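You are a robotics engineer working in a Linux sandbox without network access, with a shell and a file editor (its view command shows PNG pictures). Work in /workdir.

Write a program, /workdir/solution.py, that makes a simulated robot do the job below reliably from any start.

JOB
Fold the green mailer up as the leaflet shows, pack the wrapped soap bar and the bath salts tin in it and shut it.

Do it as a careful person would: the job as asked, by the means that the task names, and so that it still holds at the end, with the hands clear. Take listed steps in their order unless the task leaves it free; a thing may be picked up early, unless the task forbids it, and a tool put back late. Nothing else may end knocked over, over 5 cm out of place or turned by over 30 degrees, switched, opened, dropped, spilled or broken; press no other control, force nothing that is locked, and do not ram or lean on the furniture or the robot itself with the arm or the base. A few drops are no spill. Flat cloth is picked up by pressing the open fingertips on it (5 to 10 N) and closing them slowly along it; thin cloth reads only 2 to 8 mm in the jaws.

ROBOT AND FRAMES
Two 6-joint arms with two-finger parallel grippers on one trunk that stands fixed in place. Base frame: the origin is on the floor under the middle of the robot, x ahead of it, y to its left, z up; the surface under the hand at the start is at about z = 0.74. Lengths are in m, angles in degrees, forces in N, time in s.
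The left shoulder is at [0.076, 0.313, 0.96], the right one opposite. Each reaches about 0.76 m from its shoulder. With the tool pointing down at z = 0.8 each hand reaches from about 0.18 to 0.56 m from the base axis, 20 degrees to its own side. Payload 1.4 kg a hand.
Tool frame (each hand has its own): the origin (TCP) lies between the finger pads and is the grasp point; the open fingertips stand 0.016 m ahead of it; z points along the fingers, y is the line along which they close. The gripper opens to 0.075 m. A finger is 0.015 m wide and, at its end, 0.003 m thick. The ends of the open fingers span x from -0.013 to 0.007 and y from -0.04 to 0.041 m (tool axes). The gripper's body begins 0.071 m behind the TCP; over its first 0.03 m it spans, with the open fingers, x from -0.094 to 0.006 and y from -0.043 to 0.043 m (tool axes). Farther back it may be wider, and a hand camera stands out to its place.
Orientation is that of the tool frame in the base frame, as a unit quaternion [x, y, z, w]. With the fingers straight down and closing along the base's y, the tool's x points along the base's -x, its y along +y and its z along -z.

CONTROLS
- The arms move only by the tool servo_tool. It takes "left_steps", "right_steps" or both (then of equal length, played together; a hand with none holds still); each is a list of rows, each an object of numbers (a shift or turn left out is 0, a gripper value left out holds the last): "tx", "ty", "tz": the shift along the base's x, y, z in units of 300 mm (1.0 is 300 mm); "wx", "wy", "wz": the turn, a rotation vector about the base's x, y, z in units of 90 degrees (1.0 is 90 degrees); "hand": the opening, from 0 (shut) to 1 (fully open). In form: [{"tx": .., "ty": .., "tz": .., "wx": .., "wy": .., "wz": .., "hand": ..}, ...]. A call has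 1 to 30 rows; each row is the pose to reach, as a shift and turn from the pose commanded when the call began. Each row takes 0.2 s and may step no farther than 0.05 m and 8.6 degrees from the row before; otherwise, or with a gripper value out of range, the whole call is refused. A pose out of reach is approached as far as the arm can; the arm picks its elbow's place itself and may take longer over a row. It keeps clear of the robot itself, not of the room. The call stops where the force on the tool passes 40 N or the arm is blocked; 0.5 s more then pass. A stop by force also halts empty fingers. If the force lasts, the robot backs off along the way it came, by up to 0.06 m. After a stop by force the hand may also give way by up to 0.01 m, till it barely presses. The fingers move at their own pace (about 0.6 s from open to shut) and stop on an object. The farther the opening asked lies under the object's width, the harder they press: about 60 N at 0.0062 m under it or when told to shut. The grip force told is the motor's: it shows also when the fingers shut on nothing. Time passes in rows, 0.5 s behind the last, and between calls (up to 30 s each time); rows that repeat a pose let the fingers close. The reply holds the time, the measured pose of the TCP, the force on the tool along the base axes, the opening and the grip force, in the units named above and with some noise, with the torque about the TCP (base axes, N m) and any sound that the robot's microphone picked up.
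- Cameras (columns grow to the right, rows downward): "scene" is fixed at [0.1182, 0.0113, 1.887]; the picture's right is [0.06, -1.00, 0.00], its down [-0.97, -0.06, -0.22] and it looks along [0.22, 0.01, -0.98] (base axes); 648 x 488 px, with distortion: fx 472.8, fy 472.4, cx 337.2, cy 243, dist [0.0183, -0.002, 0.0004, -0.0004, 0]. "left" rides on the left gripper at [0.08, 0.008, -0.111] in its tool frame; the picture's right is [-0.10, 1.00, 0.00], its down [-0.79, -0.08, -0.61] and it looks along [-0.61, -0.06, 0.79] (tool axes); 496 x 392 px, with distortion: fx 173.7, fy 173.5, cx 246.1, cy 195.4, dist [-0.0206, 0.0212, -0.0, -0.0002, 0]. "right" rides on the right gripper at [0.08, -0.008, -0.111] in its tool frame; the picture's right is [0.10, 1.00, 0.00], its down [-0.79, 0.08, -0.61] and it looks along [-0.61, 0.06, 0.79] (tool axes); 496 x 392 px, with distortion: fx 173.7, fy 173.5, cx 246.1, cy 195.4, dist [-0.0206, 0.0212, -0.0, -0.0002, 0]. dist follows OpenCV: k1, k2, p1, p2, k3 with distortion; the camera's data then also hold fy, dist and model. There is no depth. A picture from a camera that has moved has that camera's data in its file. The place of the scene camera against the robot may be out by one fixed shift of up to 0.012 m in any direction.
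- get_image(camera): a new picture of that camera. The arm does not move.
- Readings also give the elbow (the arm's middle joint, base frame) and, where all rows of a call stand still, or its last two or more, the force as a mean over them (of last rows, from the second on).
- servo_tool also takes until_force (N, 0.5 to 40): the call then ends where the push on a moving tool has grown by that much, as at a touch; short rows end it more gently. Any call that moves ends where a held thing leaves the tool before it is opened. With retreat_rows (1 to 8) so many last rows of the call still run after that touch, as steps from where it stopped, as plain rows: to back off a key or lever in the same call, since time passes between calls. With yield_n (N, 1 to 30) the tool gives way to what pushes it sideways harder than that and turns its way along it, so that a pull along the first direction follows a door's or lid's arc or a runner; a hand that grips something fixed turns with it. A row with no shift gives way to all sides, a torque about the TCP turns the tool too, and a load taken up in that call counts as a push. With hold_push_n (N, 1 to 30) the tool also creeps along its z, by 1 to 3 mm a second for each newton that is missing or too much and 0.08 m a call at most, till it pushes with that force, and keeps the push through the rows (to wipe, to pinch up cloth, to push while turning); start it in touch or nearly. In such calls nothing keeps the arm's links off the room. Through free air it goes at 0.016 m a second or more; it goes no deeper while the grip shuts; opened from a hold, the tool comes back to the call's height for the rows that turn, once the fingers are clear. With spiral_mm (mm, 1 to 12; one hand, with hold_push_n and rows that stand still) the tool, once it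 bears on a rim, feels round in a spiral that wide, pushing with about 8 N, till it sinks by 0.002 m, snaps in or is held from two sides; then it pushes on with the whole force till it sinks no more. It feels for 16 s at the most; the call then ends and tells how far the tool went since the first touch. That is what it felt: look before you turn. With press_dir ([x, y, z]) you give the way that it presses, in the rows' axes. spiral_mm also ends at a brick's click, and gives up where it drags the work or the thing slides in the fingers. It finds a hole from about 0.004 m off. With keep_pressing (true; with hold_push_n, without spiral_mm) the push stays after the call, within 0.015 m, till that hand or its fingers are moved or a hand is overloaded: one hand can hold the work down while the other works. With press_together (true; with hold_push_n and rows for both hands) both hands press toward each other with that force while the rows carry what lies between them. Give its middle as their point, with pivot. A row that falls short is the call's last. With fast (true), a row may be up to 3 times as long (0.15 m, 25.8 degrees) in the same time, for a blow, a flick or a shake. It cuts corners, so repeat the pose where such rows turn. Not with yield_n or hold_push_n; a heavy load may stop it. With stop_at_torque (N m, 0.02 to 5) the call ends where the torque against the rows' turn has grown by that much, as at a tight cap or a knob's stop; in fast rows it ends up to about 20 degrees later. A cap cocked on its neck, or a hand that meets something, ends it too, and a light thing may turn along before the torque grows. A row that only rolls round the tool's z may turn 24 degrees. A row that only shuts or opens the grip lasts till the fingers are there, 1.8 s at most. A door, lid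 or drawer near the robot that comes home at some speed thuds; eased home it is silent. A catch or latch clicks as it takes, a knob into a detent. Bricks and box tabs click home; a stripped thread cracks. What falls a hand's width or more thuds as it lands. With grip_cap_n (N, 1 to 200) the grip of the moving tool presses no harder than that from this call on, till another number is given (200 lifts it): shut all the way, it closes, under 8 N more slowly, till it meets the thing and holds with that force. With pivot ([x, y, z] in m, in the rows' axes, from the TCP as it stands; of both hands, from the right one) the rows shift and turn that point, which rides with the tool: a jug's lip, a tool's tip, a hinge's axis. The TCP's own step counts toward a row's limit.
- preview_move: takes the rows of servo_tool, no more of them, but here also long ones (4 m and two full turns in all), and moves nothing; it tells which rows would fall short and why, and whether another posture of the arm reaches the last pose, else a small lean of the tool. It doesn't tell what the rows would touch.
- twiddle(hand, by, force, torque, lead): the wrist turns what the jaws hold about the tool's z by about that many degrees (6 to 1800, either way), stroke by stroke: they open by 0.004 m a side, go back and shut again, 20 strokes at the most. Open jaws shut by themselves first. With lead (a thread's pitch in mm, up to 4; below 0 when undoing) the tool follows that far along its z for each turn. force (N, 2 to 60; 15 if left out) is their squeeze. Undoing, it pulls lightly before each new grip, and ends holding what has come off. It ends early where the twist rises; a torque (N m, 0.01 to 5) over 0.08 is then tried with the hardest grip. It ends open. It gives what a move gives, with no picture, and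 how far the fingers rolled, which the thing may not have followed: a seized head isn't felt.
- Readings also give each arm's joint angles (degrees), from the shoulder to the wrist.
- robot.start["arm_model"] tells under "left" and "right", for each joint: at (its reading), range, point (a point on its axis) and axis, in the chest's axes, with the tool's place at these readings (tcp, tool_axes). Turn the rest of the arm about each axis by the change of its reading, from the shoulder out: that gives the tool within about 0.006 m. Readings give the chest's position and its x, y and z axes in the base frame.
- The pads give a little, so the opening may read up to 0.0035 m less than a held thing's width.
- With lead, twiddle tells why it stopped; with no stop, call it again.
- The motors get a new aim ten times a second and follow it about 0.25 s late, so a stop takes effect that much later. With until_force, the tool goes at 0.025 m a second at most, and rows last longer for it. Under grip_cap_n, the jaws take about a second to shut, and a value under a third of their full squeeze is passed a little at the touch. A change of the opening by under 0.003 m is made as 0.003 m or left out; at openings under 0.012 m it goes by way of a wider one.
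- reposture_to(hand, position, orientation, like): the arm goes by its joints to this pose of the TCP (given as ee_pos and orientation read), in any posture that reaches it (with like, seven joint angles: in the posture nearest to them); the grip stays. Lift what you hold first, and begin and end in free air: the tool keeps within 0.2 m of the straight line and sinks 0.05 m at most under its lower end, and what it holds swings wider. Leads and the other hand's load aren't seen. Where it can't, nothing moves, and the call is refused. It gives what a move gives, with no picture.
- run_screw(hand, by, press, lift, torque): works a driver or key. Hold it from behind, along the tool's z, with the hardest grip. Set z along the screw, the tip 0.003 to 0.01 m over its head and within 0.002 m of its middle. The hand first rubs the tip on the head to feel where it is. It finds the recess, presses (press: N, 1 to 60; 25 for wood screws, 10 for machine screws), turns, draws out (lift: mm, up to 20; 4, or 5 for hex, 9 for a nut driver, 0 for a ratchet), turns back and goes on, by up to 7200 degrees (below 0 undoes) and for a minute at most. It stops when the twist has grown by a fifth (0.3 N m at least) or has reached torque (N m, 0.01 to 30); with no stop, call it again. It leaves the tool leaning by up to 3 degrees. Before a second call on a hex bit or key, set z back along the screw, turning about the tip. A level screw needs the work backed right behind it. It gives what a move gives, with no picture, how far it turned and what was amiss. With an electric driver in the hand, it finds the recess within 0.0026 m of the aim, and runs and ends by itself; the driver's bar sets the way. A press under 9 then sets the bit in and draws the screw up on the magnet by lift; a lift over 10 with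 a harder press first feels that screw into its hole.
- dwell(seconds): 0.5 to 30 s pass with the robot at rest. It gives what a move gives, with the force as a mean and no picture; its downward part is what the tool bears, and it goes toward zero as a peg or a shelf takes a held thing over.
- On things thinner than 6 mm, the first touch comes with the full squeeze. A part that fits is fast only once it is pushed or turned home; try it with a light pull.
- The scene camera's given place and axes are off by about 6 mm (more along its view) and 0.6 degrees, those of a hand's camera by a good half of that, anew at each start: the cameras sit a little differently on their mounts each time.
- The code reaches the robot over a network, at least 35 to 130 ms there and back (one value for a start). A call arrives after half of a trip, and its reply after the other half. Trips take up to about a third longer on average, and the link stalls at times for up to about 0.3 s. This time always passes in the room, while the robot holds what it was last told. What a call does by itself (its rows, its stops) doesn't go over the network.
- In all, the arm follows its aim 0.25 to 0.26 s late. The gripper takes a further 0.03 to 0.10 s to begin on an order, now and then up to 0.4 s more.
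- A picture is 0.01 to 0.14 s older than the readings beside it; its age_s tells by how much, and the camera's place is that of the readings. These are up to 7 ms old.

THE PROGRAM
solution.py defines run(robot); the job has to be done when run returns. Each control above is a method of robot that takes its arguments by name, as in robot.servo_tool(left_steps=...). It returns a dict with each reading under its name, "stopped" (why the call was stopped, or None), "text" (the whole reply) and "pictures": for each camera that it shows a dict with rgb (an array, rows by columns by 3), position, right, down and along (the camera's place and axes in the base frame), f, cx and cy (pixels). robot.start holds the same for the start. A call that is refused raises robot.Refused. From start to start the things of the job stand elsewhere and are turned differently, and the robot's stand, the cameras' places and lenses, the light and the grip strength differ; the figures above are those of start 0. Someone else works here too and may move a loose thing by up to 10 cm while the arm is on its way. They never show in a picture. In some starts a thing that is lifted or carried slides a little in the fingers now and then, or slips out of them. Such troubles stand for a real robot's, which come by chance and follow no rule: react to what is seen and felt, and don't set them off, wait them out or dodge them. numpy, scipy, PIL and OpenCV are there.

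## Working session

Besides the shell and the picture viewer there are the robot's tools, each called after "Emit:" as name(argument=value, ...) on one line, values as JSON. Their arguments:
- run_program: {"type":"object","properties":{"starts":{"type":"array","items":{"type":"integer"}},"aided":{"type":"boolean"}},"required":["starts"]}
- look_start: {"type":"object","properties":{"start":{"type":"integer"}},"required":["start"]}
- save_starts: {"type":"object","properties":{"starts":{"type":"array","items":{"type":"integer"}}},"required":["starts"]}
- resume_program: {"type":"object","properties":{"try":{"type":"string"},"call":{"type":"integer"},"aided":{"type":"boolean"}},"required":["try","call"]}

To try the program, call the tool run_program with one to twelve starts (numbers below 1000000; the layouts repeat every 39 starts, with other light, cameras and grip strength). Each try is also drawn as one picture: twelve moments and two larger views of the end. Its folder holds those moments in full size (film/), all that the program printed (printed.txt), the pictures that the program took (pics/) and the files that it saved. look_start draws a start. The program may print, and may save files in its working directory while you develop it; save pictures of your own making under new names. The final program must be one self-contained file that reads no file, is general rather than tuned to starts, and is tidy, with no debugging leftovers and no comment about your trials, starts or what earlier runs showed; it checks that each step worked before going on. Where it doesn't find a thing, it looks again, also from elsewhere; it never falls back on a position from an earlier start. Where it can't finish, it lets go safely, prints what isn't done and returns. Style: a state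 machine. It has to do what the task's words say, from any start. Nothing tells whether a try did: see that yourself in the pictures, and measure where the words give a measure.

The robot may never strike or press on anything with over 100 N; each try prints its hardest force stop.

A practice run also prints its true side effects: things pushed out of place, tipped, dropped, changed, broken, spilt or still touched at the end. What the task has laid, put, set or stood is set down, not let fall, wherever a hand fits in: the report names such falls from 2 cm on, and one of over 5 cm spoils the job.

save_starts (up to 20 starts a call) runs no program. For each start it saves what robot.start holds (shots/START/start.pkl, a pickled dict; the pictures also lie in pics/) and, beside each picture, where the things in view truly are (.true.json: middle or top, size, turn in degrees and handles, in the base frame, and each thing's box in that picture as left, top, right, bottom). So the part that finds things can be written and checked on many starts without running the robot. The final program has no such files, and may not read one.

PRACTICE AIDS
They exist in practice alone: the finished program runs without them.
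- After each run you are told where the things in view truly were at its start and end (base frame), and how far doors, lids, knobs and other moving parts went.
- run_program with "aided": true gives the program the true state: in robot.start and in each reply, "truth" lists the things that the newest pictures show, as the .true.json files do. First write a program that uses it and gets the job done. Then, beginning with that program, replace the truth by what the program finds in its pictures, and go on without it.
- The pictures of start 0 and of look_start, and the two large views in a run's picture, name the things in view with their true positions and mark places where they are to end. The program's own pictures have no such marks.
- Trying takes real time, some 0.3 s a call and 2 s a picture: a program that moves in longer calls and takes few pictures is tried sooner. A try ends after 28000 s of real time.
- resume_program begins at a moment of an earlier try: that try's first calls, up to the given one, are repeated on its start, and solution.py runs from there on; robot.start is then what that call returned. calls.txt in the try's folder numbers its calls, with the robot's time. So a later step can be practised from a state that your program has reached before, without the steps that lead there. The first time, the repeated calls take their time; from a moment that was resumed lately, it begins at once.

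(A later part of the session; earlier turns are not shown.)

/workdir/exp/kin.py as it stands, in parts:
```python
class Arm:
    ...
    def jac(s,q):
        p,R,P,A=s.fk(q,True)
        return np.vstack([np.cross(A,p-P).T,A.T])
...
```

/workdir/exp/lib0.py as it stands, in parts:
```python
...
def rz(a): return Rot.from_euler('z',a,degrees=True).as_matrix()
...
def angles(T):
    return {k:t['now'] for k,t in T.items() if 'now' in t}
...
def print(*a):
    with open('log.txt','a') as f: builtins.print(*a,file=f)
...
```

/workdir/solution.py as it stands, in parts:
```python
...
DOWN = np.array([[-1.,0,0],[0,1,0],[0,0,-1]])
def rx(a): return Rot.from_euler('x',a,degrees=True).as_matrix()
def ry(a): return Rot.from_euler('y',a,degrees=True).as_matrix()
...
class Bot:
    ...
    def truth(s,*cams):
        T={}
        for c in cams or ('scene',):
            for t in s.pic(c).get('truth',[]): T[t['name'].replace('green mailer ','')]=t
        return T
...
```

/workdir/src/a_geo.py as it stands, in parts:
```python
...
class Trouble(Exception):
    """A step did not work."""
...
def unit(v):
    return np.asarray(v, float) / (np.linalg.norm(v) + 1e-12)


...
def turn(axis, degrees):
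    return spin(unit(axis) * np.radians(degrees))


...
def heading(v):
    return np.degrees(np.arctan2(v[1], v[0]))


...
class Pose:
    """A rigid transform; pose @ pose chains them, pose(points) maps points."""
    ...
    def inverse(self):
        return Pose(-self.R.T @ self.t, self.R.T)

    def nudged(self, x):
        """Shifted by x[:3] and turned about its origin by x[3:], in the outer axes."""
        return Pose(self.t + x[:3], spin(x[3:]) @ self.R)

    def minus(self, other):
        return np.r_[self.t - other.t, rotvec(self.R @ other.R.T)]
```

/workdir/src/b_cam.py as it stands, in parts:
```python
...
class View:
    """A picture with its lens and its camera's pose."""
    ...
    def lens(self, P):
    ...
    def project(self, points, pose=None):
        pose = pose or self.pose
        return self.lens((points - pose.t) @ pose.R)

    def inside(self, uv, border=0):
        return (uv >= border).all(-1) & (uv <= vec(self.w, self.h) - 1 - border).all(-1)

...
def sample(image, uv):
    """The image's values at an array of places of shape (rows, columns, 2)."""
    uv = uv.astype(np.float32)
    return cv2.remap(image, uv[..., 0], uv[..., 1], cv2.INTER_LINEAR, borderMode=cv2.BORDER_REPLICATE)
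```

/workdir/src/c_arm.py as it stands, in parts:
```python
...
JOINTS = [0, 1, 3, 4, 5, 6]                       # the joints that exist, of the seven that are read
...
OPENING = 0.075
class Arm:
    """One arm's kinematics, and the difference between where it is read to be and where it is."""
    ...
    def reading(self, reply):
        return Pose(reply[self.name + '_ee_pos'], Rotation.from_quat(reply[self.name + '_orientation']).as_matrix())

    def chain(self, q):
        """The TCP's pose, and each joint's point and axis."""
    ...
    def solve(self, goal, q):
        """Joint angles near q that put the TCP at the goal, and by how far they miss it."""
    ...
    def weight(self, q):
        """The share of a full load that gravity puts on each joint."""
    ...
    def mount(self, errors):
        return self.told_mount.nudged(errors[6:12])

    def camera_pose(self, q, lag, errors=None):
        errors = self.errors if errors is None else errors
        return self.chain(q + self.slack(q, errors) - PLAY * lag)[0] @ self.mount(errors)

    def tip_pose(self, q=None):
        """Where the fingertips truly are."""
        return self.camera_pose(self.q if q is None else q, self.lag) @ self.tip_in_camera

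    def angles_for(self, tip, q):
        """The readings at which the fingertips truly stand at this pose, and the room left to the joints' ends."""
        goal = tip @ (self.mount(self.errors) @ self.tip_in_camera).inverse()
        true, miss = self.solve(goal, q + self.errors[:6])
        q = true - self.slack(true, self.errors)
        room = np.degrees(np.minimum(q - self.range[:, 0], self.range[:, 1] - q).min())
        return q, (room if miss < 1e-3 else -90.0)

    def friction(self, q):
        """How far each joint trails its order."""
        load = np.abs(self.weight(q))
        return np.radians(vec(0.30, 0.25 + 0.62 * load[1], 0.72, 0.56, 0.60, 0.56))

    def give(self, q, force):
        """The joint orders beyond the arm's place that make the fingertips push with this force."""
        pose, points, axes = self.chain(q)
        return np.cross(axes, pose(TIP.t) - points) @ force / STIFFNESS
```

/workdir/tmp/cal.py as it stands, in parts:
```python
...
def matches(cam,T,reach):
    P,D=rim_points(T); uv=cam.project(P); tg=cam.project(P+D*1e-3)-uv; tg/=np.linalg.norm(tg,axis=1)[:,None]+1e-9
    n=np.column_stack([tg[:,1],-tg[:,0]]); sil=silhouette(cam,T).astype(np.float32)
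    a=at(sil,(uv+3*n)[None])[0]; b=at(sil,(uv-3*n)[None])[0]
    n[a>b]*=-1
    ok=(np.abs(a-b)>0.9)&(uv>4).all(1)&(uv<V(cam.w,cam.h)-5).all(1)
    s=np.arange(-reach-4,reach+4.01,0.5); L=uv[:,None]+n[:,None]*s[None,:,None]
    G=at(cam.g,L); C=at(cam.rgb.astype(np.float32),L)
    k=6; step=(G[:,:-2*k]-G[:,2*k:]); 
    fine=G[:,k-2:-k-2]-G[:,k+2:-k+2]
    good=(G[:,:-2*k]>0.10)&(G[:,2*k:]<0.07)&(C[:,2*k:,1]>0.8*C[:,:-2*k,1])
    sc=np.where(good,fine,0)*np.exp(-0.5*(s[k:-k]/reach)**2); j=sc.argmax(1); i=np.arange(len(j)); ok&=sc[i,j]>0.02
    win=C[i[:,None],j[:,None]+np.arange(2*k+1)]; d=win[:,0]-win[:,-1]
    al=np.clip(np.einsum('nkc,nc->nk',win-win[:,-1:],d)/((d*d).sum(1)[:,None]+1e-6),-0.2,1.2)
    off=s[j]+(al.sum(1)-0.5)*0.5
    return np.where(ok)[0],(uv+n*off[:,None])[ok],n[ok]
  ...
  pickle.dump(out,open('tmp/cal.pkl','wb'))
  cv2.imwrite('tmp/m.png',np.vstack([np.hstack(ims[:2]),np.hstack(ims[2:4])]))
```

```bash
cd /workdir/src; python3 - <<'E'
s=open('c_arm.py').read()
a=s.index("    def friction(self, q):"); b=s.index("    def give(")
s=s[:a]+'''    def order_for(self, q, lag):
        """The order that leaves the joints at q, when each comes there in the sense of lag."""
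        load = self.weight(q)
        friction = vec(0.30, 0.27, 0.0, 0.48, 0.58, 0.58) + vec(0, 0.58, 0.63, 0.25, 0.9, 0) * np.abs(load)
        droop = vec(0, 0.06, 0.04, 0.3, 1.1, 0) * load
        return q + np.radians(friction * lag - droop)

'''+s[b:]
open('c_arm.py','w').write(s)
E
cat > d_rig.py <<'E'
# ---------------------------------------------------------------- moving

class Key:
    """A pose of the fingertips on a path, with the opening (m) and the push (N) to have there."""

    def __init__(self, t, R, grip=None, push=(0, 0, 0), wait=0, speed=None):
        self.pose = Pose(t, R)
        self.grip, self.push, self.wait, self.speed = grip, np.array(push, float), wait, speed


class Rig:
    """Both arms, moved by the true place of their fingertips, and the cameras."""

    def __init__(self, robot):
        self.robot = robot
        self.reply = robot.start
        self.arms = {name: Arm(name, robot.start) for name in SIDES}
        self.keys = {name: self.here(name) for name in SIDES}
        self.scene_pose = View(robot.start['pictures']['scene'], 'scene').told
        self.clicks = 0

    def tip(self, name):
        return self.arms[name].tip_pose()

    def here(self, name):
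        pose = self.tip(name)
        return Key(pose.t, pose.R)

    def width(self, name):
        return self.reply[name + '_width']

    def look(self, name):
        view = View(self.robot.get_image(camera=name)['pictures'][name], name)
        if name == 'scene':
            view.pose = self.scene_pose
        else:
            arm = self.arms[name]
            view.q, view.lag = arm.solve(view.told @ arm.told_mount.inverse(), arm.q)[0], arm.lag.copy()
            view.pose = arm.camera_pose(view.q, view.lag)
        return view

    def rows(self, paths, speed):
        """The paths cut into rows of 0.2 s: for each hand a list of (pose, grip, push)."""
        rows = {name: [] for name in paths}
        last = {name: self.keys[name] for name in paths}
        for i in range(max(len(path) for path in paths.values())):
            keys = {name: path[min(i, len(path) - 1)] for name, path in paths.items()}
            steps = {name: keys[name].pose.minus(last[name].pose) for name in paths}
            pace = 0.2 * min(key.speed or speed for key in keys.values())
            count = max(max(np.linalg.norm(s[:3]) / pace, np.linalg.norm(s[3:]) / min(0.12, 8 * pace))
                        for s in steps.values())
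            count, wait = max(1, int(np.ceil(count))), max(key.wait for key in keys.values())
            for name, key in keys.items():
                for k in [*range(1, count + 1), *[count] * wait]:
                    share = k / count
                    rows[name].append((last[name].pose.nudged(steps[name] * share), key.grip,
                                       last[name].push + (key.push - last[name].push) * share))
            last = keys
        return rows

    def room(self, name, keys, q=None):
        """The least room (degrees) that the joints have to their ends at these keys."""
        arm, least = self.arms[name], 90.0
        q = arm.q if q is None else q
        for key in keys:
            q, room = arm.angles_for(key.pose, q)
            least = min(least, room)
        return least

    def orders(self, name, rows):
        """TCP orders for these rows, with the joints' friction and the push allowed for."""
        arm = self.arms[name]
        q, lag, orders = arm.q, arm.lag.copy(), []
        for pose, grip, push in rows:
            new, room = arm.angles_for(pose, q)
            if room < 1.5:
                raise Trouble(f'the {name} hand cannot reach {np.round(pose.t, 3)}')
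            moving = np.abs(new - q) > 3e-4
            lag = np.where(moving, np.sign(new - q), lag)
            q = np.where(moving, new, q)
            orders.append((arm.chain(arm.order_for(new, lag) + arm.give(new, push))[0], grip))
        arm.lag = lag
        return orders

    def move(self, speed=0.15, settle=1, **paths):
        """Takes the hands through their keys together."""
        paths = {name: path if isinstance(path, list) else [path] for name, path in paths.items()}
        rows = self.rows(paths, speed)
        orders = {name: self.orders(name, r + r[-1:] * settle) for name, r in rows.items()}
        for name, path in paths.items():
            self.keys[name] = path[-1]
        self.send(orders)

    def send(self, orders):
        split = {name: [] for name in orders}
        last = {name: self.arms[name].ordered for name in orders}
        for row in zip(*orders.values()):
            steps = [pose.minus(last[name]) for name, (pose, _) in zip(orders, row)]
            count = int(max(max(np.linalg.norm(s[:3]) / 0.048, np.linalg.norm(s[3:]) / 0.145) for s in steps)) + 1
            for name, step, (pose, grip) in zip(orders, steps, row):
                split[name] += [(last[name].nudged(step * k / count), grip) for k in range(1, count + 1)]
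                last[name] = pose
        total = len(next(iter(split.values())))
        for first in range(0, total, 30):
            call = {}
            for name, rows in split.items():
                arm, steps = self.arms[name], []
                for pose, grip in rows[first:first + 30]:
                    step = pose.minus(arm.ordered) / np.repeat([0.3, np.pi / 2], 3)
                    steps.append(dict(zip(('tx', 'ty', 'tz', 'wx', 'wy', 'wz'), map(float, step))))
                    if grip is not None:
                        steps[-1]['hand'] = float(np.clip(grip / OPENING, 0, 1))
                call[name + '_steps'] = steps
                arm.ordered = pose
            self.take(self.robot.servo_tool(**call))
            if self.reply['stopped']:
                for name in split:
                    self.arms[name].ordered = self.arms[name].reading(self.reply)
                    self.keys[name] = self.here(name)
                raise Trouble(f"a move was stopped: {self.reply['stopped']}")

    def take(self, reply):
        self.reply = reply
        self.clicks += reply['text'].lower().count('click')
        for arm in self.arms.values():
            arm.q = arm.solve(arm.reading(reply), np.radians(reply[arm.name + '_joint angles'])[JOINTS])[0]


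E
cat > e_model.py <<'E'
# ---------------------------------------------------------------- the mailer's shape

def _panels():
    """The flat blank in mm, x to the right and y toward the lid.

    For each panel: the panel it hangs on, a point of its crease, the crease's axis, its outline.
    """
    ear = [(88.4, 58.5), (137, 58.5), (139.5, 61), (139.5, 101), (115, 114.5), (88.4, 116.5)]
    notch = [(-10.5, -117.6), (-7.4, -110.2), (0, -107.1), (7.4, -110.2), (10.5, -117.6)]
    corner = [(77.7, 227.3), (77.7, 263), (76, 271.5), (71.2, 279), (64, 283.8), (55.5, 285.5)]
    panels = {
        'base': (None, None, None, [(-90.8, -56), (90.8, -56), (90.8, 56), (-90.8, 56)]),
        'front': ('base', (0, -56), (-1, 0), [(-88.4, -56), (-88.4, -117.6), *notch, (88.4, -117.6), (88.4, -56)]),
        'back': ('base', (0, 56), (1, 0), [(-88.4, 56), (88.4, 56), (88.4, 118), (-88.4, 118)]),
        'lid': ('back', (0, 118), (1, 0), [(-82.6, 118), (82.6, 118), (82.6, 227.3), (-82.6, 227.3)]),
        'tuck': ('lid', (0, 227.3), (1, 0), corner + [(-x, y) for x, y in corner[::-1]])}
    for side, s in (('R', 1), ('L', -1)):
        for name, parent, x, outline in (
                ('outer', 'base', 90.8, [(90.8, -56), (152.8, -56), (152.8, 56), (90.8, 56)]),
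                ('top', 'outer' + side, 152.8, [(152.8, -53.6), (157.6, -53.6), (157.6, 53.6), (152.8, 53.6)]),
                ('inner', 'top' + side, 157.6, [(157.6, -53.6), (217, -50.5), (217, 50.5), (157.6, 53.6)]),
                ('earF', 'front', 88.4, [(x, -y) for x, y in ear[::-1]]),
                ('earB', 'back', 88.4, ear),
                ('wing', 'lid', 82.6, [(82.6, 122), (95, 124), (110, 134), (124, 150), (135.5, 167), (135.5, 204),
                                       (82.6, 223.5)])):
            panels[name + side] = (parent, (s * x, 0), (0, -s), [(s * a, b) for a, b in outline[::s]])
    return panels


PANELS = _panels()
NAMES = list(PANELS)
OUTLINE = {name: np.array([mm(x, y, 0) for x, y in panel[3]]) for name, panel in PANELS.items()}


def _along(outline, step):
    """Points along an outline, and its direction at each."""
    points, ways = [], []
    for a, b in zip(outline, np.roll(outline, -1, 0)):
        count = max(1, int(np.linalg.norm(b - a) / step))
        points += [a + (b - a) * (k + 0.5) / count for k in range(count)]
        ways += [unit(b - a)] * count
    return np.array(points), np.array(ways)


_RIMS = [_along(OUTLINE[name], 0.005) for name in NAMES]
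RIM, RIM_WAY = (np.vstack(part) for part in zip(*_RIMS))
RIM_PANEL = np.concatenate([np.full(len(points), i) for i, (points, _) in enumerate(_RIMS)])
FINE_OUTLINE = {name: np.array([a + (b - a) * k / 4 for a, b in zip(Q, np.roll(Q, -1, 0)) for k in range(4)])
                for name, Q in OUTLINE.items()}


class Mailer:
    """The mailer's pose and the angle of each crease, in degrees from flat."""

    def __init__(self, pose, angles=None):
        self.pose = pose
        self.angles = {name: 0.0 for name in NAMES[1:]} | (angles or {})
        self.panels = {'base': pose}
        for name, (parent, point, axis, _) in list(PANELS.items())[1:]:
            R, point = turn((*axis, 0), self.angles[name]), mm(*point, 0)
            self.panels[name] = self.panels[parent] @ Pose(point - R @ point, R)

    @staticmethod
    def lying(x, y, yaw, angles=None):
        return Mailer(Pose((x, y, TABLE + CARD / 2), rz(yaw)), angles)

    @property
    def yaw(self):
        return heading(self.pose.R[:, 0])

    def folded(self, **angles):
        return Mailer(self.pose, self.angles | angles)

    def at(self, x, y, z=0.0, panel='base'):
        """The place of a point given in mm in a panel's flat coordinates."""
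        return self.panels[panel](mm(x, y, z))

    def way(self, x, y, z=0.0, panel='base'):
        return self.panels[panel].R @ vec(x, y, z)

    def rim(self, chosen=slice(None)):
        R = np.array([self.panels[name].R for name in NAMES])[RIM_PANEL[chosen]]
        t = np.array([self.panels[name].t for name in NAMES])[RIM_PANEL[chosen]]
        return np.einsum('nij,nj->ni', R, RIM[chosen]) + t, np.einsum('nij,nj->ni', R, RIM_WAY[chosen])

    def silhouette(self, view, names=NAMES):
        mask = np.zeros((view.h, view.w), np.uint8)
        for name in names:
            points = (view.pose.inverse() @ self.panels[name])(FINE_OUTLINE[name])
            points = points[points[:, 2] > 0.01]
            if len(points) > 2:
                cv2.fillPoly(mask, [np.round(view.lens(points) * 16).astype(np.int32)], 1, shift=4)
        return mask


E
cat > f_see.py <<'E'
# ---------------------------------------------------------------- seeing the mailer

GREEN, NOT_GREEN = 0.10, 0.07          # greenness of the board at least, and of the room at most


def outline_matches(view, mailer, reach):
    """Finds the green outline within reach pixels of where the model has it.

    Gives the rim points that were found, their places in the picture and the outward normals there.
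    """
    points, ways = mailer.rim()
    uv = view.project(points)
    along = view.project(points + ways * 1e-3) - uv
    normals = along[:, ::-1] * vec(1, -1) / (np.linalg.norm(along, axis=1)[:, None] + 1e-9)
    mask = mailer.silhouette(view).astype(np.float32)
    outer, inner = sample(mask, np.stack([uv + 3 * normals, uv - 3 * normals]))
    normals[outer > inner] *= -1
    seen = np.flatnonzero((np.abs(outer - inner) > 0.9) & view.inside(uv, 4))
    if not len(seen):
        return seen, uv[seen], normals[seen]
    uv, normals = uv[seen], normals[seen]
    s, k = np.arange(-reach - 3, reach + 3.01, 0.5), 6
    line = uv[:, None] + normals[:, None] * s[None, :, None]
    green, colour = sample(view.green, line), sample(view.colour, line)
    edge = (green[:, :-2 * k] > GREEN) & (green[:, 2 * k:] < NOT_GREEN) & \
        (colour[:, 2 * k:, 1] > 0.8 * colour[:, :-2 * k, 1])
    score = edge * (green[:, k - 2:-k - 2] - green[:, k + 2:-k + 2]) * np.exp(-0.5 * (s[k:-k] / reach) ** 2)
    best, rows = score.argmax(1), np.arange(len(seen))
    found = score[rows, best] > 0.02
    window = colour[rows[:, None], best[:, None] + np.arange(2 * k + 1)]
    step = window[:, 0] - window[:, -1]
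    share = np.einsum('nkc,nc->nk', window - window[:, -1:], step) / ((step * step).sum(1)[:, None] + 1e-6)
    offset = s[best] + (np.clip(share, -0.2, 1.2).sum(1) - 0.5) * 0.5
    return seen[found], (uv + normals * offset[:, None])[found], normals[found]


def search_blank(views):
    """The flat blank's place on the table, from its green shape, and how well that fits (1 is perfect)."""
    cell, x0, y0, size = 0.005, -0.15, -0.7, 280
    X, Y = np.meshgrid(x0 + cell * np.arange(size), y0 + cell * np.arange(size), indexing='ij')
    grid = np.stack([X, Y, np.full_like(X, TABLE)], -1)
    votes, counts = np.zeros((2, size, size), np.float32)
    for view in views:
        uv = view.project(grid)
        green, light = sample(view.green, uv), sample(view.soft[..., 1], uv)
        known = view.inside(uv) & ((green > GREEN) | (light > 0.6 * np.median(view.soft[..., 1])))
        votes += known * np.where(green > GREEN, 1.0, -0.6)
        counts += known
    evidence = (votes / np.maximum(counts, 1)).astype(np.float32)
    best, half = (-1.0,), 68
    for yaw in range(-180, 180, 4):
        shape = np.zeros((2 * half + 1,) * 2, np.float32)
        for outline in OUTLINE.values():
            cells = (outline @ rz(yaw).T)[:, 1::-1] / cell + half
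            cv2.fillPoly(shape, [np.round(cells * 16).astype(np.int32)], 1, shift=4)
        pattern = 2 * shape - cv2.dilate(shape, np.ones((9, 9)))
        score = cv2.matchTemplate(evidence, pattern, cv2.TM_CCORR) / shape.sum()
        i, j = np.unravel_index(score.argmax(), score.shape)
        best = max(best, (float(score[i, j]), x0 + (i + half) * cell, y0 + (j + half) * cell, yaw))
    return Mailer.lying(*best[1:]), best[0]


def locate_camera(view, mailer, reaches=(24, 16, 10, 5, 3, 3)):
    """Fits the view's pose to the mailer.  Gives the weight matrix of that fit, or None for a poor one."""
    prior, x = view.pose, np.zeros(6)
    for reach in reaches:
        chosen, uv, normals = outline_matches(view, mailer, reach)
        points = mailer.rim(chosen)[0]

        def misfit(x):
            return np.r_[((view.project(points, prior.nudged(x)) - uv) * normals).sum(1), x / np.repeat([0.02, 0.1], 3)]

        fit = least_squares(misfit, x, loss='cauchy', f_scale=reach / 5, x_scale=0.01, max_nfev=15)
        x = fit.x
        view.pose = prior.nudged(x)
    if (np.abs(fit.fun[:-6]) < 0.8).sum() < 90:
        view.pose = prior
        return None
    return fit.jac.T @ fit.jac


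def fingertips(views):
    """Where the open fingertips stand in the camera's axes, from pictures over a light ground."""
    view = views[0]
    step = 0.25
    Y, Z = np.meshgrid(np.arange(-60, 60, step), np.arange(36, -4, -step))
    plane = np.stack([np.full_like(Y, 6.0), Y, Z], -1) / 1000
    uv = view.lens(view.mount.inverse()(plane))
    light = np.median([sample(v.colour[..., 1], uv) for v in views], axis=0)
    ends = []
    for side in (-1, 1):
        columns = np.abs(Y[0] - side * 39) < 17
        patch, y = light[:, columns], Y[0, columns]
        ground = np.median(np.r_[patch[:, :16].ravel(), patch[:, -16:].ravel(), patch[:20].ravel()])
        dark = (ground - patch) / (ground - np.percentile(patch[-50:], 15))
        dark = dark * cv2.dilate((dark > 0.5).astype(np.uint8), np.ones((21, 21)))
        widths = dark.sum(1) * step
        row = np.flatnonzero(widths < 3.0).max()
        z = np.interp(3.0, widths[row:row + 2], Z[row:row + 2, 0]) if row + 2 < len(widths) else np.nan
        band = dark[row:row + 8].sum(0)
        ends.append(unit(view.mount.inverse()(mm(6, band @ y / (band.sum() + 1e-9), z))))
    return ends


E
cd ..; cat > tmp/tips.py <<'E'
import pickle,glob
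exec(''.join(open(f).read() for f in sorted(glob.glob('src/[a-f]_*.py'))))
np.set_printoptions(precision=2,suppress=True,linewidth=200)
for h in SIDES:
    out=[]
    for s in range(39):
        st=pickle.load(open(f'shots/{s}/start.pkl','rb')); A=Arm(h,st); v=View(st['pictures'][h],h); v.mount=A.told_mount
        try: a,b=fingertips([v])
        except Exception as e: continue
        a=v.mount.R@a; b=v.mount.R@b
        # depths so that the two differ by (0,78,0) in x/z least squares
        M=np.column_stack([-a,b]); d=np.linalg.lstsq(M,vec(0,0.078,0),rcond=None)[0]
        k=(a[2]+0j).real
        pa=a/a[2]; pb=b/b[2]; dep=0.078/(pb[1]-pa[1])
        out.append(np.r_[(v.mount.t+(pa+pb)/2*dep)*1000,(pb-pa)[0]*dep*1000, A.told_mount.t*1000])
    out=np.array(out); print(h,len(out),np.nanmedian(out,0),np.nanpercentile(out,84,axis=0)-np.nanpercentile(out,16,axis=0)); print(out[[8,20,1,2,3,4,5]])
E
python3 tmp/tips.py
```

```text
left 39 [   6.33    0.38   15.27   -0.15   80.51    7.92 -110.05] [5.61 3.48 8.04 1.04 0.93 1.04 0.36]
[[   7.82    0.45   14.53    0.15   80.63    7.33 -110.26]
 [   6.59    0.03   17.5    -0.15   80.29    8.37 -110.11]
 [   5.02   -0.04   20.29    0.35   79.34    7.65 -110.27]
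 [   6.85    0.38   15.43    0.12   80.61    8.83 -110.07]
 [   6.84   -0.38   17.69   -0.77   80.35    8.66 -110.03]
 [   4.68    1.92   16.5     0.42   80.28    7.74 -110.16]
 [   0.17    2.44   17.75   -1.51   80.93    8.   -110.4 ]]
right 38 [   6.71   -1.19   14.81    0.14   80.47   -8.06 -110.29] [5.93 4.69 9.76 1.06 2.85 2.86 0.33]
[[   0.34   -2.8    19.87    0.01   78.81   -6.89 -110.38]
 [   0.11   -1.73   19.74   -0.23   80.36   -8.91 -110.4 ]
 [   9.9    -2.08   22.15    0.46   82.68   -6.86 -109.9 ]
 [   3.45    1.6    18.77    0.44   79.93   -9.7  -110.06]
 [   6.46   -0.78   10.64   -0.23   80.78   -9.39 -110.25]
 [   8.4     0.66    9.16   -0.25   81.19   -6.71 -110.65]
 [   8.81    1.34   13.09    0.67   78.73   -8.46 -110.25]]
```

```bash
cd /workdir/src; python3 - <<'E'
s=open('f_see.py').read()
a=s.index("def fingertips(views):")
s=s[:a]+'''FINGER_MARK = mm(6.3, 0, 15.2)          # midway between the two places where the fingers look 3 mm thick


def fingertips(views, mount):
    """Where the middle between the open fingertips lies in the camera's axes, or None if they are not made out."""
    step = 0.25
    Y, Z = np.meshgrid(np.arange(-60, 60, step), np.arange(36, -4, -step))
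    uv = views[0].lens(mount.inverse()(np.stack([np.full_like(Y, 6.0), Y, Z], -1) / 1000))
    found = []
    for view in views:
        light, rays = sample(view.colour[..., 1], uv), []
        for side in (-1, 1):
            columns = np.abs(Y[0] - side * 39) < 17
            patch, y = light[:, columns], Y[0, columns]
            around = np.r_[patch[:120, :12].ravel(), patch[:120, -12:].ravel(), patch[:20].ravel()]
            ground, finger = np.median(around), np.percentile(patch[-50:], 15)
            dark = (ground - patch) / max(ground - finger, 1)
            dark = dark * cv2.dilate((dark > 0.5).astype(np.uint8), np.ones((21, 21)))
            widths = dark.sum(1) * step
            thin = np.flatnonzero(widths[:-10] < 3.0)
            if len(thin) and around.std() < 0.25 * (ground - finger):
                row = thin.max()
                band = dark[row:row + 8].sum(0)
                z = np.interp(3.0, widths[row:row + 2], Z[row:row + 2, 0])
                ray = mm(6, band @ y / (band.sum() + 1e-9), z) - mount.t
                rays.append(ray / ray[2])
        if len(rays) == 2:
            found.append(mount.R.T @ (rays[0] + rays[1]) / 2 * 0.078 / (rays[1][1] - rays[0][1]))
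    return np.median(found, axis=0) if len(found) > 1 else None


def calibrate(rig, blank, views):
    """Fits both arms' errors and the blank's place to hand pictures of the flat blank.  Gives the blank."""
    marks = {name: fingertips([v for v in views if v.name == name], rig.arms[name].told_mount) for name in SIDES}
    spread = np.r_[np.radians([1.2, 1.0, 1.0, 1.5, 1.5, 1.5]), [0.004] * 3, np.radians([0.5] * 3), np.radians([0.3] * 4)]
    floor = np.diag(np.r_[[0.0006] * 3, np.radians([0.15] * 3)] ** 2)
    shots = []
    for view in views:
        weight = locate_camera(view, blank)
        if weight is not None:
            whiten = np.linalg.inv(np.linalg.cholesky(np.linalg.inv(weight) * 1.5 + floor))
            shots.append((view, blank.pose.inverse() @ view.pose, whiten))
    if min(sum(view.name == name for view, _, _ in shots) for name in SIDES) < 4:
        raise Trouble('too few good pictures of the blank')

    def unpack(x):
        return blank.pose.nudged(np.r_[x[:2] * 0.03, 0, 0, 0, x[2] * 0.1]), \\
            {'left': x[3:19] * spread, 'right': x[19:] * spread}

    def misfit(x):
        pose, errors = unpack(x)
        out = [x]
        for view, relative, whiten in shots:
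            camera = rig.arms[view.name].camera_pose(view.q, view.lag, errors[view.name])
            out.append(whiten @ camera.minus(pose @ relative))
        for name, mark in marks.items():
            if mark is not None:
                out.append((rig.arms[name].mount(errors[name])(mark) - FINGER_MARK) / 0.0004)
        return np.concatenate(out)

    fit = least_squares(misfit, np.zeros(35), loss='soft_l1', f_scale=2.0, max_nfev=25)
    pose, errors = unpack(fit.x)
    for name, arm in rig.arms.items():
        arm.errors = errors[name]
        arm.tip_in_camera = arm.mount(arm.errors).inverse() @ TIP
        rig.keys[name] = rig.here(name)
    for view in views:
        view.pose = rig.arms[view.name].camera_pose(view.q, view.lag)
    note('calibrated', len(shots), 'rms', np.sqrt((fit.fun[35:] ** 2).mean()), marks, fit.x)
    return Mailer(pose)


'''
open('f_see.py','w').write(s)
E
cat > g_job.py <<'E'
# ---------------------------------------------------------------- the job

def hand_axes(yaw, out=0.0, roll=0.0):
    """Fingers down with the camera on the side opposite the heading yaw; out tilts them toward that heading."""
    return rz(yaw) @ ry(-out) @ rx(roll) @ DOWN


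class Job:
    def __init__(self, robot):
        self.rig = Rig(robot)
        self.box = None

    def park_key(self, name, grip=None):
        side = self.rig.arms[name].side
        return Key((0.27, side * 0.36, 0.95), hand_axes(-side * 25), grip)

    def park(self, *names, grip=None):
        self.rig.move(speed=0.2, settle=1, **{name: self.park_key(name, grip) for name in names or SIDES})

    def survey(self):
        rig = self.rig
        self.park(grip=OPENING)
        views = [rig.look(name) for name in ('scene', *SIDES)]
        blank, score = search_blank(views)
        note('search', blank.pose.t, blank.yaw, score)
        shots = []
        for name in SIDES:
            side = rig.arms[name].side
            for x, y, z, yaw, out, roll in ((0.33, 0.10, 0.92, -20, 0, 0), (0.30, 0.02, 0.86, 10, 20, -15),
                                            (0.40, 0.02, 0.87, -50, 15, 15), (0.36, -0.03, 0.86, -90, 25, 0),
                                            (0.28, 0.04, 0.85, -100, -5, -15), (0.38, 0.12, 0.85, -110, 10, 25),
                                            (0.42, 0.12, 0.87, -45, -10, -10)):
                rig.move(speed=0.2, settle=2, **{name: Key((x, side * y, z), hand_axes(side * yaw, out, side * roll))})
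                shots.append(rig.look(name))
            self.park(name)
        self.box = calibrate(rig, blank, shots)
        scene = rig.look('scene')
        if locate_camera(scene, self.box, (16, 10, 5, 3, 3)) is not None:
            rig.scene_pose = scene.pose
        note('blank', self.box.pose.t, self.box.yaw, 'scene', scene.pose.minus(scene.told))
        return shots


E
cd ..; cat > exp/dev.py <<'E'
import pickle, builtins, base64, time, zlib
np.set_printoptions(precision=4, suppress=True, linewidth=220)
def note(*a):
    with open('log.txt','a') as f: builtins.print(*a,file=f)
TNAME={'front wall':'front','back wall':'back','lid':'lid','tuck flap':'tuck'}
for _s,_n in (('right','R'),('left','L')):
    for _a,_b in (('outer wall','outer'),('wall top','top'),('inner wall','inner'),('front ear','earF'),('back ear','earB'),('lid wing','wing')): TNAME[f'{_s} {_a}']=_b+_n
class Spy:
    """dev: counts calls, keeps the truth"""
    def __init__(s,robot,start=None,n=0): s.r=robot; s.start=start or robot.start; s.n=n; s.truth={}; s.fresh={}; s.Refused=robot.Refused
    def __getattr__(s,k):
        if k.startswith('__') or k=='r': raise AttributeError(k)
        def f(**kw):
            out=getattr(s.r,k)(**kw); s.n+=1
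            if k=='servo_tool':
                s.fresh={}
                for l in out['text'].split('\n'):
                    if 'sound' in l or 'click' in l or 'heard' in l or 'thud' in l: note('   SOUND',s.n,l)
            for t in out.get('truth',[]) if k=='get_image' else []:
                n=t['name'].replace('green mailer ',''); n=TNAME.get(n,n); s.truth[n]=t; s.fresh[n]=t
            return out
        return f
    def __getstate__(s): return {k:v for k,v in s.__dict__.items() if k not in('r','Refused')}
    def __setstate__(s,d): s.__dict__.update(d)
def tstr(T):
    m=T.get('green mailer'); s=f"M {m['centre']} yaw {m['yaw']} tilt {m['tilt']} " if m else ''
    return s+' '.join(f"{k}={T[k]['now']:.0f}" for k in NAMES if k in T and abs(T[k]['now'])>=0.5)
def tell(job,tag='',cams=('scene',)):
    vs=[job.rig.look(c) for c in cams]; note(f'[{job.rig.robot.n}]',tag,tstr(job.rig.robot.fresh)); return vs
def rep(job,name,tag=''):
    rig=job.rig; e=rig.tip(name).minus(rig.keys[name].pose)
    loc=job.box.pose.inverse()(rig.tip(name).t)*1000 if job.box is not None else ''
    note(f'   [{rig.robot.n}]',tag,name,'tip',np.round(rig.tip(name).t,4),'box',np.round(loc,1),'err',np.round(e[:3]*1000,1),np.round(np.degrees(e[3:]),1),'F',rig.reply[name+'_ft_force'],'w',rig.width(name))
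def true_box(job):
    T=job.rig.robot.truth; m=T['green mailer']
    return Mailer.lying(*m['centre'][:2],m['yaw'],{k:T[k]['now'] for k in NAMES[1:] if k in T})
def _enc(o):
    if type(o).__name__ in ('Pose','Arm','Rig','Key','Mailer','Job','Spy','Edge','Thing'):
        return {'__cls__':type(o).__name__,'d':{k:_enc(v) for k,v in (o.__getstate__() if isinstance(o,Spy) else o.__dict__).items() if k not in('start','views')}}
    if isinstance(o,dict): return {k:_enc(v) for k,v in o.items() if k not in('pictures',)}
    if isinstance(o,(list,tuple)): return type(o)(_enc(v) for v in o)
    return o
def _dec(o):
    if isinstance(o,dict) and '__cls__' in o:
        c=globals()[o['__cls__']]; x=c.__new__(c); x.__dict__.update({k:_dec(v) for k,v in o['d'].items()}); return x
    if isinstance(o,dict): return {k:_dec(v) for k,v in o.items()}
    if isinstance(o,(list,tuple)): return type(o)(_dec(v) for v in o)
    return o
def save(job,tag=''):
    n=job.rig.robot.n; pickle.dump(_enc(job),open(f'state_{n}.pkl','wb')); note(f'SAVED call {n} t={job.rig.reply["clock"]}',tag)
def begin(robot):
    if STATE is None: return Job(Spy(robot))
    job=_dec(pickle.loads(zlib.decompress(base64.b64decode(STATE)))); job.rig.robot.r=robot; job.rig.robot.Refused=robot.Refused; return job
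_look=Rig.look
def _look2(self,name):
    v=_look(self,name); n=self.robot.n
    pickle.dump(dict(name=name,rgb=v.rgb,t=v.pose.t,R=v.pose.R,f=v.f,c=v.c,k=v.k,truth=dict(self.robot.fresh),tips={h:(self.tip(h).t,self.tip(h).R,self.width(h)) for h in SIDES},q={h:self.arms[h].q for h in SIDES}),open(f'view_{n:04d}_{name}.pkl','wb'))
    return v
Rig.look=_look2
def run(robot):
    job=begin(robot)
    try: main(job)
    except Exception:
        import traceback; note(traceback.format_exc())
    save(job,'end')
E
cat > mk.py <<'E'
#!/usr/bin/env python3
"""mk.py exp.py [state.pkl] : builds a development solution.py"""
import sys,glob,base64,zlib
src=''.join(open(f).read() for f in sorted(glob.glob('/workdir/src/[a-y]_*.py')))
st='None' if len(sys.argv)<3 else repr(base64.b64encode(zlib.compress(open(sys.argv[2],'rb').read())).decode())
open('/workdir/solution.py','w').write(src+open('/workdir/exp/dev.py').read()+f'\nSTATE={st}\n'+open(sys.argv[1]).read())
compile(open('/workdir/solution.py').read(),'solution.py','exec')
E
chmod +x mk.py
cat > exp/e5.py <<'E'
def main(job):
    rig=job.rig; t=time.time()
    job.survey(); tell(job); save(job,'survey'); note(time.time()-t)
    b=job.box
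    for name in SIDES:
        s=rig.arms[name].side
        for yaw,out,x in ((-30,0,-60),(-90,30,0)):
            R=hand_axes(s*yaw,out)
            rig.move(**{name:Key(b.at(-s*50,x*0.5,40),R,0)}); rep(job,name)
            rig.move(speed=0.05,**{name:Key(b.at(-s*50,x*0.5,8),R,0)}); rep(job,name)
            rig.move(speed=0.05,**{name:Key(b.at(-s*50,x*0.5,1),R,0,push=(0,0,-2))}); rep(job,name,'touch')
            rig.move(speed=0.05,**{name:Key(b.at(-s*50,x*0.5,1),R,0,push=(0,0,-5))}); rep(job,name,'touch')
            rig.move(**{name:Key(b.at(-s*50,x*0.5,40),R,0)}); rep(job,name)
        job.park(name)
E
./mk.py exp/e5.py
cat > lg <<'E'
#!/bin/bash
# lg [n]: logs of the last run(s)
for d in $(ls -d /workdir/runs/* | grep "$(ls -d /workdir/runs/* | tail -1 | sed 's/_start.*//')"); do echo "== $d"; cat $d/log.txt | cut -c1-${1:-230}; done
E
chmod +x lg
```

```text
(no output)
```

Emit:
run_program(starts=[8], aided=true)

```text
start 8: the program ran to its end; ended at 17 s after 16 calls; force stops 0; side effects: none; picture: runs/007_start8/film.png
truly, at the start (base frame, m): green mailer middle [0.437, -0.01, 0.741], turned -93.0 degrees; wrapped soap bar middle [0.572, 0.149, 0.749], turned -123.0 degrees; green mailer inside top [0.441, -0.011, 0.742], turned -93.0 degrees; bath salts tin middle [0.582, -0.338, 0.749], turned 94.0 degrees; green mailer left inner wall middle [0.447, 0.178, 0.741], turned to 0.0 degrees (shut 90.0, open 0.0); green mailer left wall top middle [0.445, 0.145, 0.741], turned to 0.0 degrees (shut 90.0, open 0.0); green mailer right inner wall middle [0.428, -0.198, 0.741], turned to 0.0 degrees (shut 90.0, open 0.0); green mailer left front ear middle [0.358, 0.107, 0.741], turned to -0.0 degrees (shut 90.0, open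 0.0); green mailer left outer wall middle [0.443, 0.111, 0.741], turned to -0.0 degrees (shut 90.0, open 0.0); green mailer right wall top middle [0.43, -0.165, 0.741], turned to 0.0 degrees (shut 90.0, open 0.0)
truly, at the end (base frame, m): green mailer middle [0.437, -0.01, 0.741], turned -93.0 degrees; wrapped soap bar middle [0.572, 0.149, 0.749], turned -123.0 degrees; green mailer inside top [0.441, -0.011, 0.742], turned -93.0 degrees; bath salts tin middle [0.582, -0.338, 0.749], turned 94.0 degrees; green mailer left front ear middle [0.358, 0.107, 0.741], turned to -0.0 degrees (shut 90.0, open 0.0); green mailer left outer wall middle [0.443, 0.111, 0.741], turned to -0.0 degrees (shut 90.0, open 0.0); green mailer left wall top middle [0.445, 0.145, 0.741], turned to 0.0 degrees (shut 90.0, open 0.0); green mailer left inner wall middle [0.447, 0.178, 0.741], turned to 0.0 degrees (shut 90.0, open 0.0); green mailer front wall middle [0.351, -0.006, 0.741], turned to 0.0 degrees (shut 90.0, open 0.0); green mailer left back ear middle [0.528, 0.098, 0.741], turned to 0.0 degrees (shut 90.0, open 0.0); green mailer back wall middle [0.524, -0.015, 0.741], turned to -0.0 degrees (shut 90.0, open 0.0); green mailer left lid wing middle [0.616, 0.087, 0.741], turned to 0.0 degrees (shut 90.0, open 0.0); green mailer right front ear middle [0.346, -0.119, 0.741], turned to -0.0 degrees (shut 90.0, open 0.0); green mailer right outer wall middle [0.431, -0.132, 0.741], turned to -0.0 degrees (shut 90.0, open 0.0); green mailer lid middle [0.61, -0.019, 0.741], turned to -0.0 degrees (shut 90.0, open 0.0); green mailer right back ear middle [0.517, -0.128, 0.741], turned to 0.0 degrees (shut 90.0, open 0.0)
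truly, parts that move: green mailer left inner wall turns from 90 (shut) to 0 (open) degrees: 0 at the start, 0 to 0 on the way, 0 at the end; green mailer left wall top turns from 90 (shut) to 0 (open) degrees: 0 at the start, 0 to 0 on the way, 0 at the end; green mailer right inner wall turns from 90 (shut) to 0 (open) degrees: 0 at the start, 0 to 0 on the way, 0 at the end; green mailer left front ear turns from 90 (shut) to 0 (open) degrees: -0 at the start, -0 to -0 on the way, -0 at the end; green mailer left outer wall turns from 90 (shut) to 0 (open) degrees: -0 at the start, -0 to -0 on the way, -0 at the end; green mailer right wall top turns from 90 (shut) to 0 (open) degrees: 0 at the start, 0 to 0 on the way, 0 at the end; green mailer right front ear turns from 90 (shut) to 0 (open) degrees: -0 at the start, -0 to -0 on the way, -0 at the end; green mailer right outer wall turns from 90 (shut) to 0 (open) degrees: -0 at the start, -0 to -0 on the way, -0 at the end
```

```bash
cd /workdir; ./lg
```

```text
== /workdir/runs/007_start8
search [ 0.43  -0.02   0.741] -91.999999999908 0.833180844783783
Traceback (most recent call last):
  File "solution.py", line 737, in run
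    try: main(job)
         ~~~~^^^^^
  File "solution.py", line 745, in main
    job.survey(); tell(job); save(job,'survey'); note(time.time()-t)
    ~~~~~~~~~~^^
  File "solution.py", line 665, in survey
    rig.move(speed=0.2, settle=2, **{name: Key((x, side * y, z), hand_axes(side * yaw, out, side * roll))})
    ~~~~~~~~^^^^^^^^^^^^^^^^^^^^^^^^^^^^^^^^^^^^^^^^^^^^^^^^^^^^^^^^^^^^^^^^^^^^^^^^^^^^^^^^^^^^^^^^^^^^^^^
  File "solution.py", line 345, in move
    orders = {name: self.orders(name, r + r[-1:] * settle) for name, r in rows.items()}
                    ~~~~~~~~~~~^^^^^^^^^^^^^^^^^^^^^^^^^^^
  File "solution.py", line 333, in orders
    raise Trouble(f'the {name} hand cannot reach {np.round(pose.t, 3)}')
<run_path>.Trouble: the left hand cannot reach [0.42 0.12 0.87]

SAVED call 16 t=17.1 end
```

```bash
cd /workdir; sed -i 's/(0.42, 0.12, 0.87, -45, -10, -10)/(0.35, 0.14, 0.85, -45, -10, -10)/' src/g_job.py; ./mk.py exp/e5.py
```

```text
(no output)
```

Emit:
run_program(starts=[8], aided=true)

```text
start 8: the program ran to its end; ended at 83 s after 58 calls; force stops 0; side effects: none; picture: runs/008_start8/film.png
truly, at the start (base frame, m): green mailer middle [0.437, -0.01, 0.741], turned -93.0 degrees; wrapped soap bar middle [0.572, 0.149, 0.749], turned -123.0 degrees; green mailer inside top [0.441, -0.011, 0.742], turned -93.0 degrees; bath salts tin middle [0.582, -0.338, 0.749], turned 94.0 degrees; green mailer left inner wall middle [0.447, 0.178, 0.741], turned to 0.0 degrees (shut 90.0, open 0.0); green mailer left wall top middle [0.445, 0.145, 0.741], turned to 0.0 degrees (shut 90.0, open 0.0); green mailer right inner wall middle [0.428, -0.198, 0.741], turned to 0.0 degrees (shut 90.0, open 0.0); green mailer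 left front ear middle [0.358, 0.107, 0.741], turned to -0.0 degrees (shut 90.0, open 0.0); green mailer left outer wall middle [0.443, 0.111, 0.741], turned to -0.0 degrees (shut 90.0, open 0.0); green mailer right wall top middle [0.43, -0.165, 0.741], turned to 0.0 degrees (shut 90.0, open 0.0)
truly, at the end (base frame, m): green mailer middle [0.437, -0.01, 0.741], turned -93.0 degrees; wrapped soap bar middle [0.572, 0.149, 0.749], turned -123.0 degrees; green mailer inside top [0.441, -0.011, 0.742], turned -93.0 degrees; bath salts tin middle [0.582, -0.338, 0.749], turned 94.0 degrees; green mailer right inner wall middle [0.428, -0.198, 0.741], turned to -0.0 degrees (shut 90.0, open 0.0); green mailer right wall top middle [0.429, -0.165, 0.741], turned to -0.0 degrees (shut 90.0, open 0.0); green mailer right front ear middle [0.346, -0.119, 0.741], turned to 0.0 degrees (shut 90.0, open 0.0); green mailer left inner wall middle [0.447, 0.178, 0.741], turned to -0.0 degrees (shut 90.0, open 0.0); green mailer right outer wall middle [0.431, -0.132, 0.741], turned to 0.0 degrees (shut 90.0, open 0.0); green mailer left front ear middle [0.358, 0.107, 0.741], turned to 0.0 degrees (shut 90.0, open 0.0); green mailer left wall top middle [0.445, 0.145, 0.741], turned to -0.0 degrees (shut 90.0, open 0.0); green mailer left outer wall middle [0.443, 0.111, 0.741], turned to 0.0 degrees (shut 90.0, open 0.0); green mailer right back ear middle [0.517, -0.128, 0.741], turned to 0.0 degrees (shut 90.0, open 0.0); green mailer front wall middle [0.351, -0.006, 0.741], turned to 0.0 degrees (shut 90.0, open 0.0); green mailer left back ear middle [0.528, 0.098, 0.741], turned to 0.0 degrees (shut 90.0, open 0.0)
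truly, parts that move: green mailer left inner wall turns from 90 (shut) to 0 (open) degrees: 0 at the start, 0 to 0 on the way, -0 at the end; green mailer left wall top turns from 90 (shut) to 0 (open) degrees: 0 at the start, 0 to 0 on the way, -0 at the end; green mailer right inner wall turns from 90 (shut) to 0 (open) degrees: 0 at the start, 0 to 0 on the way, -0 at the end; green mailer left front ear turns from 90 (shut) to 0 (open) degrees: -0 at the start, -0 to -0 on the way, 0 at the end; green mailer left outer wall turns from 90 (shut) to 0 (open) degrees: -0 at the start, -0 to -0 on the way, 0 at the end; green mailer right wall top turns from 90 (shut) to 0 (open) degrees: 0 at the start, 0 to 0 on the way, -0 at the end; green mailer right front ear turns from 90 (shut) to 0 (open) degrees: -0 at the start, -0 to -0 on the way, 0 at the end; green mailer right outer wall turns from 90 (shut) to 0 (open) degrees: -0 at the start, -0 to -0 on the way, 0 at the end
```

```bash
cd /workdir; ./lg 150
```

```text
== /workdir/runs/008_start8
search [ 0.43  -0.02   0.741] -91.999999999908 0.8355093002319336
calibrated 11 rms 1.0793918518244503 {'left': array([ 0.0001, -0.0186,  0.1437]), 'right': array([-0.0038, -0.0176,  0.1509])} [ 0.1005  0.0479 -0.334
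 -1.0135  0.1885 -0.4875 -1.8863  0.25    0.2443  0.9256 -0.2728]
blank [ 0.433  -0.0186  0.741 ] -93.91532943680726 scene [-0.016   0.0092  0.0037 -0.0128 -0.0111 -0.0107]
[36]  M [0.437, -0.01, 0.741] yaw -93.0 tilt 0 
SAVED call 36 t=43.1 survey
38.9633948802948
   [37]  left tip [0.4073 0.0335 0.7806] box [-50.2 -29.2  39.6] err [ 0.8  0.2 -0.4] [-0.1 -0.2 -0.1] F [-6.2, 4.2, 0.0] w 0.0
   [38]  left tip [0.4064 0.0335 0.7496] box [-50.1 -30.1   8.6] err [-0.1  0.1  0.6] [-0.   0.1 -0.2] F [-1.5, -0.4, 1.3] w 0.0
   [39] touch left tip [0.4057 0.0347 0.7408] box [-51.2 -30.9  -0.2] err [-0.8  1.3 -1.2] [ 0.2  0.2 -0. ] F [-0.6, 1.1, 4.4] w 0.0
   [40] touch left tip [0.4058 0.0337 0.7408] box [-50.3 -30.7  -0.2] err [-0.7  0.4 -1.2] [0.1 0.1 0.1] F [0.4, -1.3, 0.0] w 0.0
   [41]  left tip [0.4102 0.0314 0.7854] box [-48.2 -26.2  44.4] err [ 3.7 -2.   4.4] [-0.4 -0.6  0. ] F [0.7, 0.2, -1.1] w 0.0
   [42]  left tip [0.4354 0.0323 0.7784] box [-50.9  -1.1  37.4] err [-1.   1.  -2.6] [0.5 0.4 0.4] F [4.3, -2.7, -0.7] w 0.0
   [43]  left tip [0.4361 0.0312 0.7498] box [-49.8  -0.3   8.8] err [-0.3 -0.2  0.8] [0.  0.1 0.2] F [-1.1, -0.8, 2.4] w 0.0
   [44] touch left tip [0.4334 0.0314 0.7435] box [-49.8  -3.    2.5] err [-3.   0.1  1.5] [ 0.1  0.4 -0.1] F [-0.4, 0.1, 5.9] w 0.0
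   [45] touch left tip [0.4339 0.032  0.743 ] box [-50.5  -2.6   2. ] err [-2.6  0.7  1. ] [ 0.1  0.6 -0. ] F [-4.9, 2.4, 8.1] w 0.0
   [46]  left tip [0.4403 0.0291 0.7851] box [-48.    4.   44.1] err [ 3.9 -2.2  4.1] [-0.7 -1.   0.3] F [0.4, -0.8, -1.7] w 0.0
   [48]  right tip [ 0.399  -0.0668  0.7805] box [ 50.5 -30.7  39.5] err [-0.7 -0.4 -0.5] [0.1 0.3 0.1] F [-6.3, -3.5, -0.4] w 0.0
   [49]  right tip [ 0.3998 -0.0655  0.7502] box [ 49.1 -30.    9.2] err [0.1 0.9 1.2] [0.3 0.  0.1] F [1.0, 0.5, 2.2] w 0.0
   [50] touch right tip [ 0.3979 -0.0669  0.7408] box [ 50.6 -31.7  -0.2] err [-1.7 -0.5 -1.2] [0.  0.2 0. ] F [1.6, -0.6, 6.2] w 0.0
   [51] touch right tip [ 0.3983 -0.0669  0.7403] box [ 50.6 -31.4  -0.7] err [-1.4 -0.5 -1.7] [0.  0.2 0.1] F [-4.7, -2.5, 5.2] w 0.0
   [52]  right tip [ 0.4033 -0.065   0.7832] box [ 48.3 -26.4  42.2] err [3.7 1.4 2.2] [ 0.4 -0.6  0. ] F [0.7, 0.0, -1.4] w 0.0
   [53]  right tip [ 0.4279 -0.0684  0.7769] box [50.  -1.7 35.9] err [-1.7  0.1 -4.1] [-0.5  0.5 -0.6] F [1.7, 1.2, 0.9] w 0.0
   [54]  right tip [ 0.429  -0.067   0.7493] box [48.6 -0.7  8.3] err [-0.6  1.4  0.3] [-0.   0.   0.1] F [0.0, -0.1, 2.0] w 0.0
   [55] touch right tip [ 0.427  -0.0673  0.7434] box [49.  -2.6  2.4] err [-2.6  1.2  1.4] [-0.2  0.5  0.3] F [0.1, 1.7, 6.0] w 0.0
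   [56] touch right tip [ 0.4271 -0.0682  0.7427] box [49.9 -2.5  1.7] err [-2.5  0.3  0.7] [-0.1  0.5  0.4] F [1.1, 0.3, 8.3] w 0.0
   [57]  right tip [ 0.4334 -0.0678  0.7831] box [49.1  3.7 42.1] err [3.8 0.6 2.1] [ 0.  -0.7 -0. ] F [-1.0, -0.9, -1.8] w 0.0
SAVED call 58 t=83.4 end
```

```bash
cd /workdir; cat > tmp/base.py <<'E'
import pickle,glob,sys,json
exec(''.join(open(f).read() for f in sorted(glob.glob('/workdir/src/[a-y]_*.py'))))
np.set_printoptions(precision=3,suppress=True,linewidth=200)
note=print
def loadview(f):
    d=pickle.load(open(f,'rb'))
    v=View(dict(rgb=d['rgb'],position=d['t'],right=d['R'][:,0],down=d['R'][:,1],along=d['R'][:,2],f=d['f'][0],fy=d['f'][1],cx=d['c'][0],cy=d['c'][1],dist=d['k']),d['name']); v.d=d
    if 'q' in d and d['name']!='scene': v.q=d['q'][d['name']]
    return v
def startof(s): return pickle.load(open(f'/workdir/shots/{s}/start.pkl','rb'))
E
cat > tmp/o2.py <<'E'
exec(open('tmp/base.py').read())
ims=[]
X,Y=np.meshgrid(np.arange(0.85,0.0,-0.004),np.arange(0.55,-0.55,-0.004),indexing='ij')
for s in list(range(0,39))[:36]:
    v=View(startof(s)['pictures']['scene'],'scene'); im=sample(v.rgb,v.project(np.stack([X,Y,0*X+TABLE],-1)))[...,::-1].copy()
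    for x in (0.1,0.2,0.3): cv2.line(im,(0,int((0.85-x)/0.004)),(275,int((0.85-x)/0.004)),(0,0,255))
    cv2.putText(im,str(s),(4,20),0,0.7,(0,255,255),2); ims.append(im)
cv2.imwrite('tmp/m.png',np.vstack([np.hstack(ims[i:i+6]) for i in range(0,36,6)]))
E
python3 tmp/o2.py
```

```text
(no output)
```

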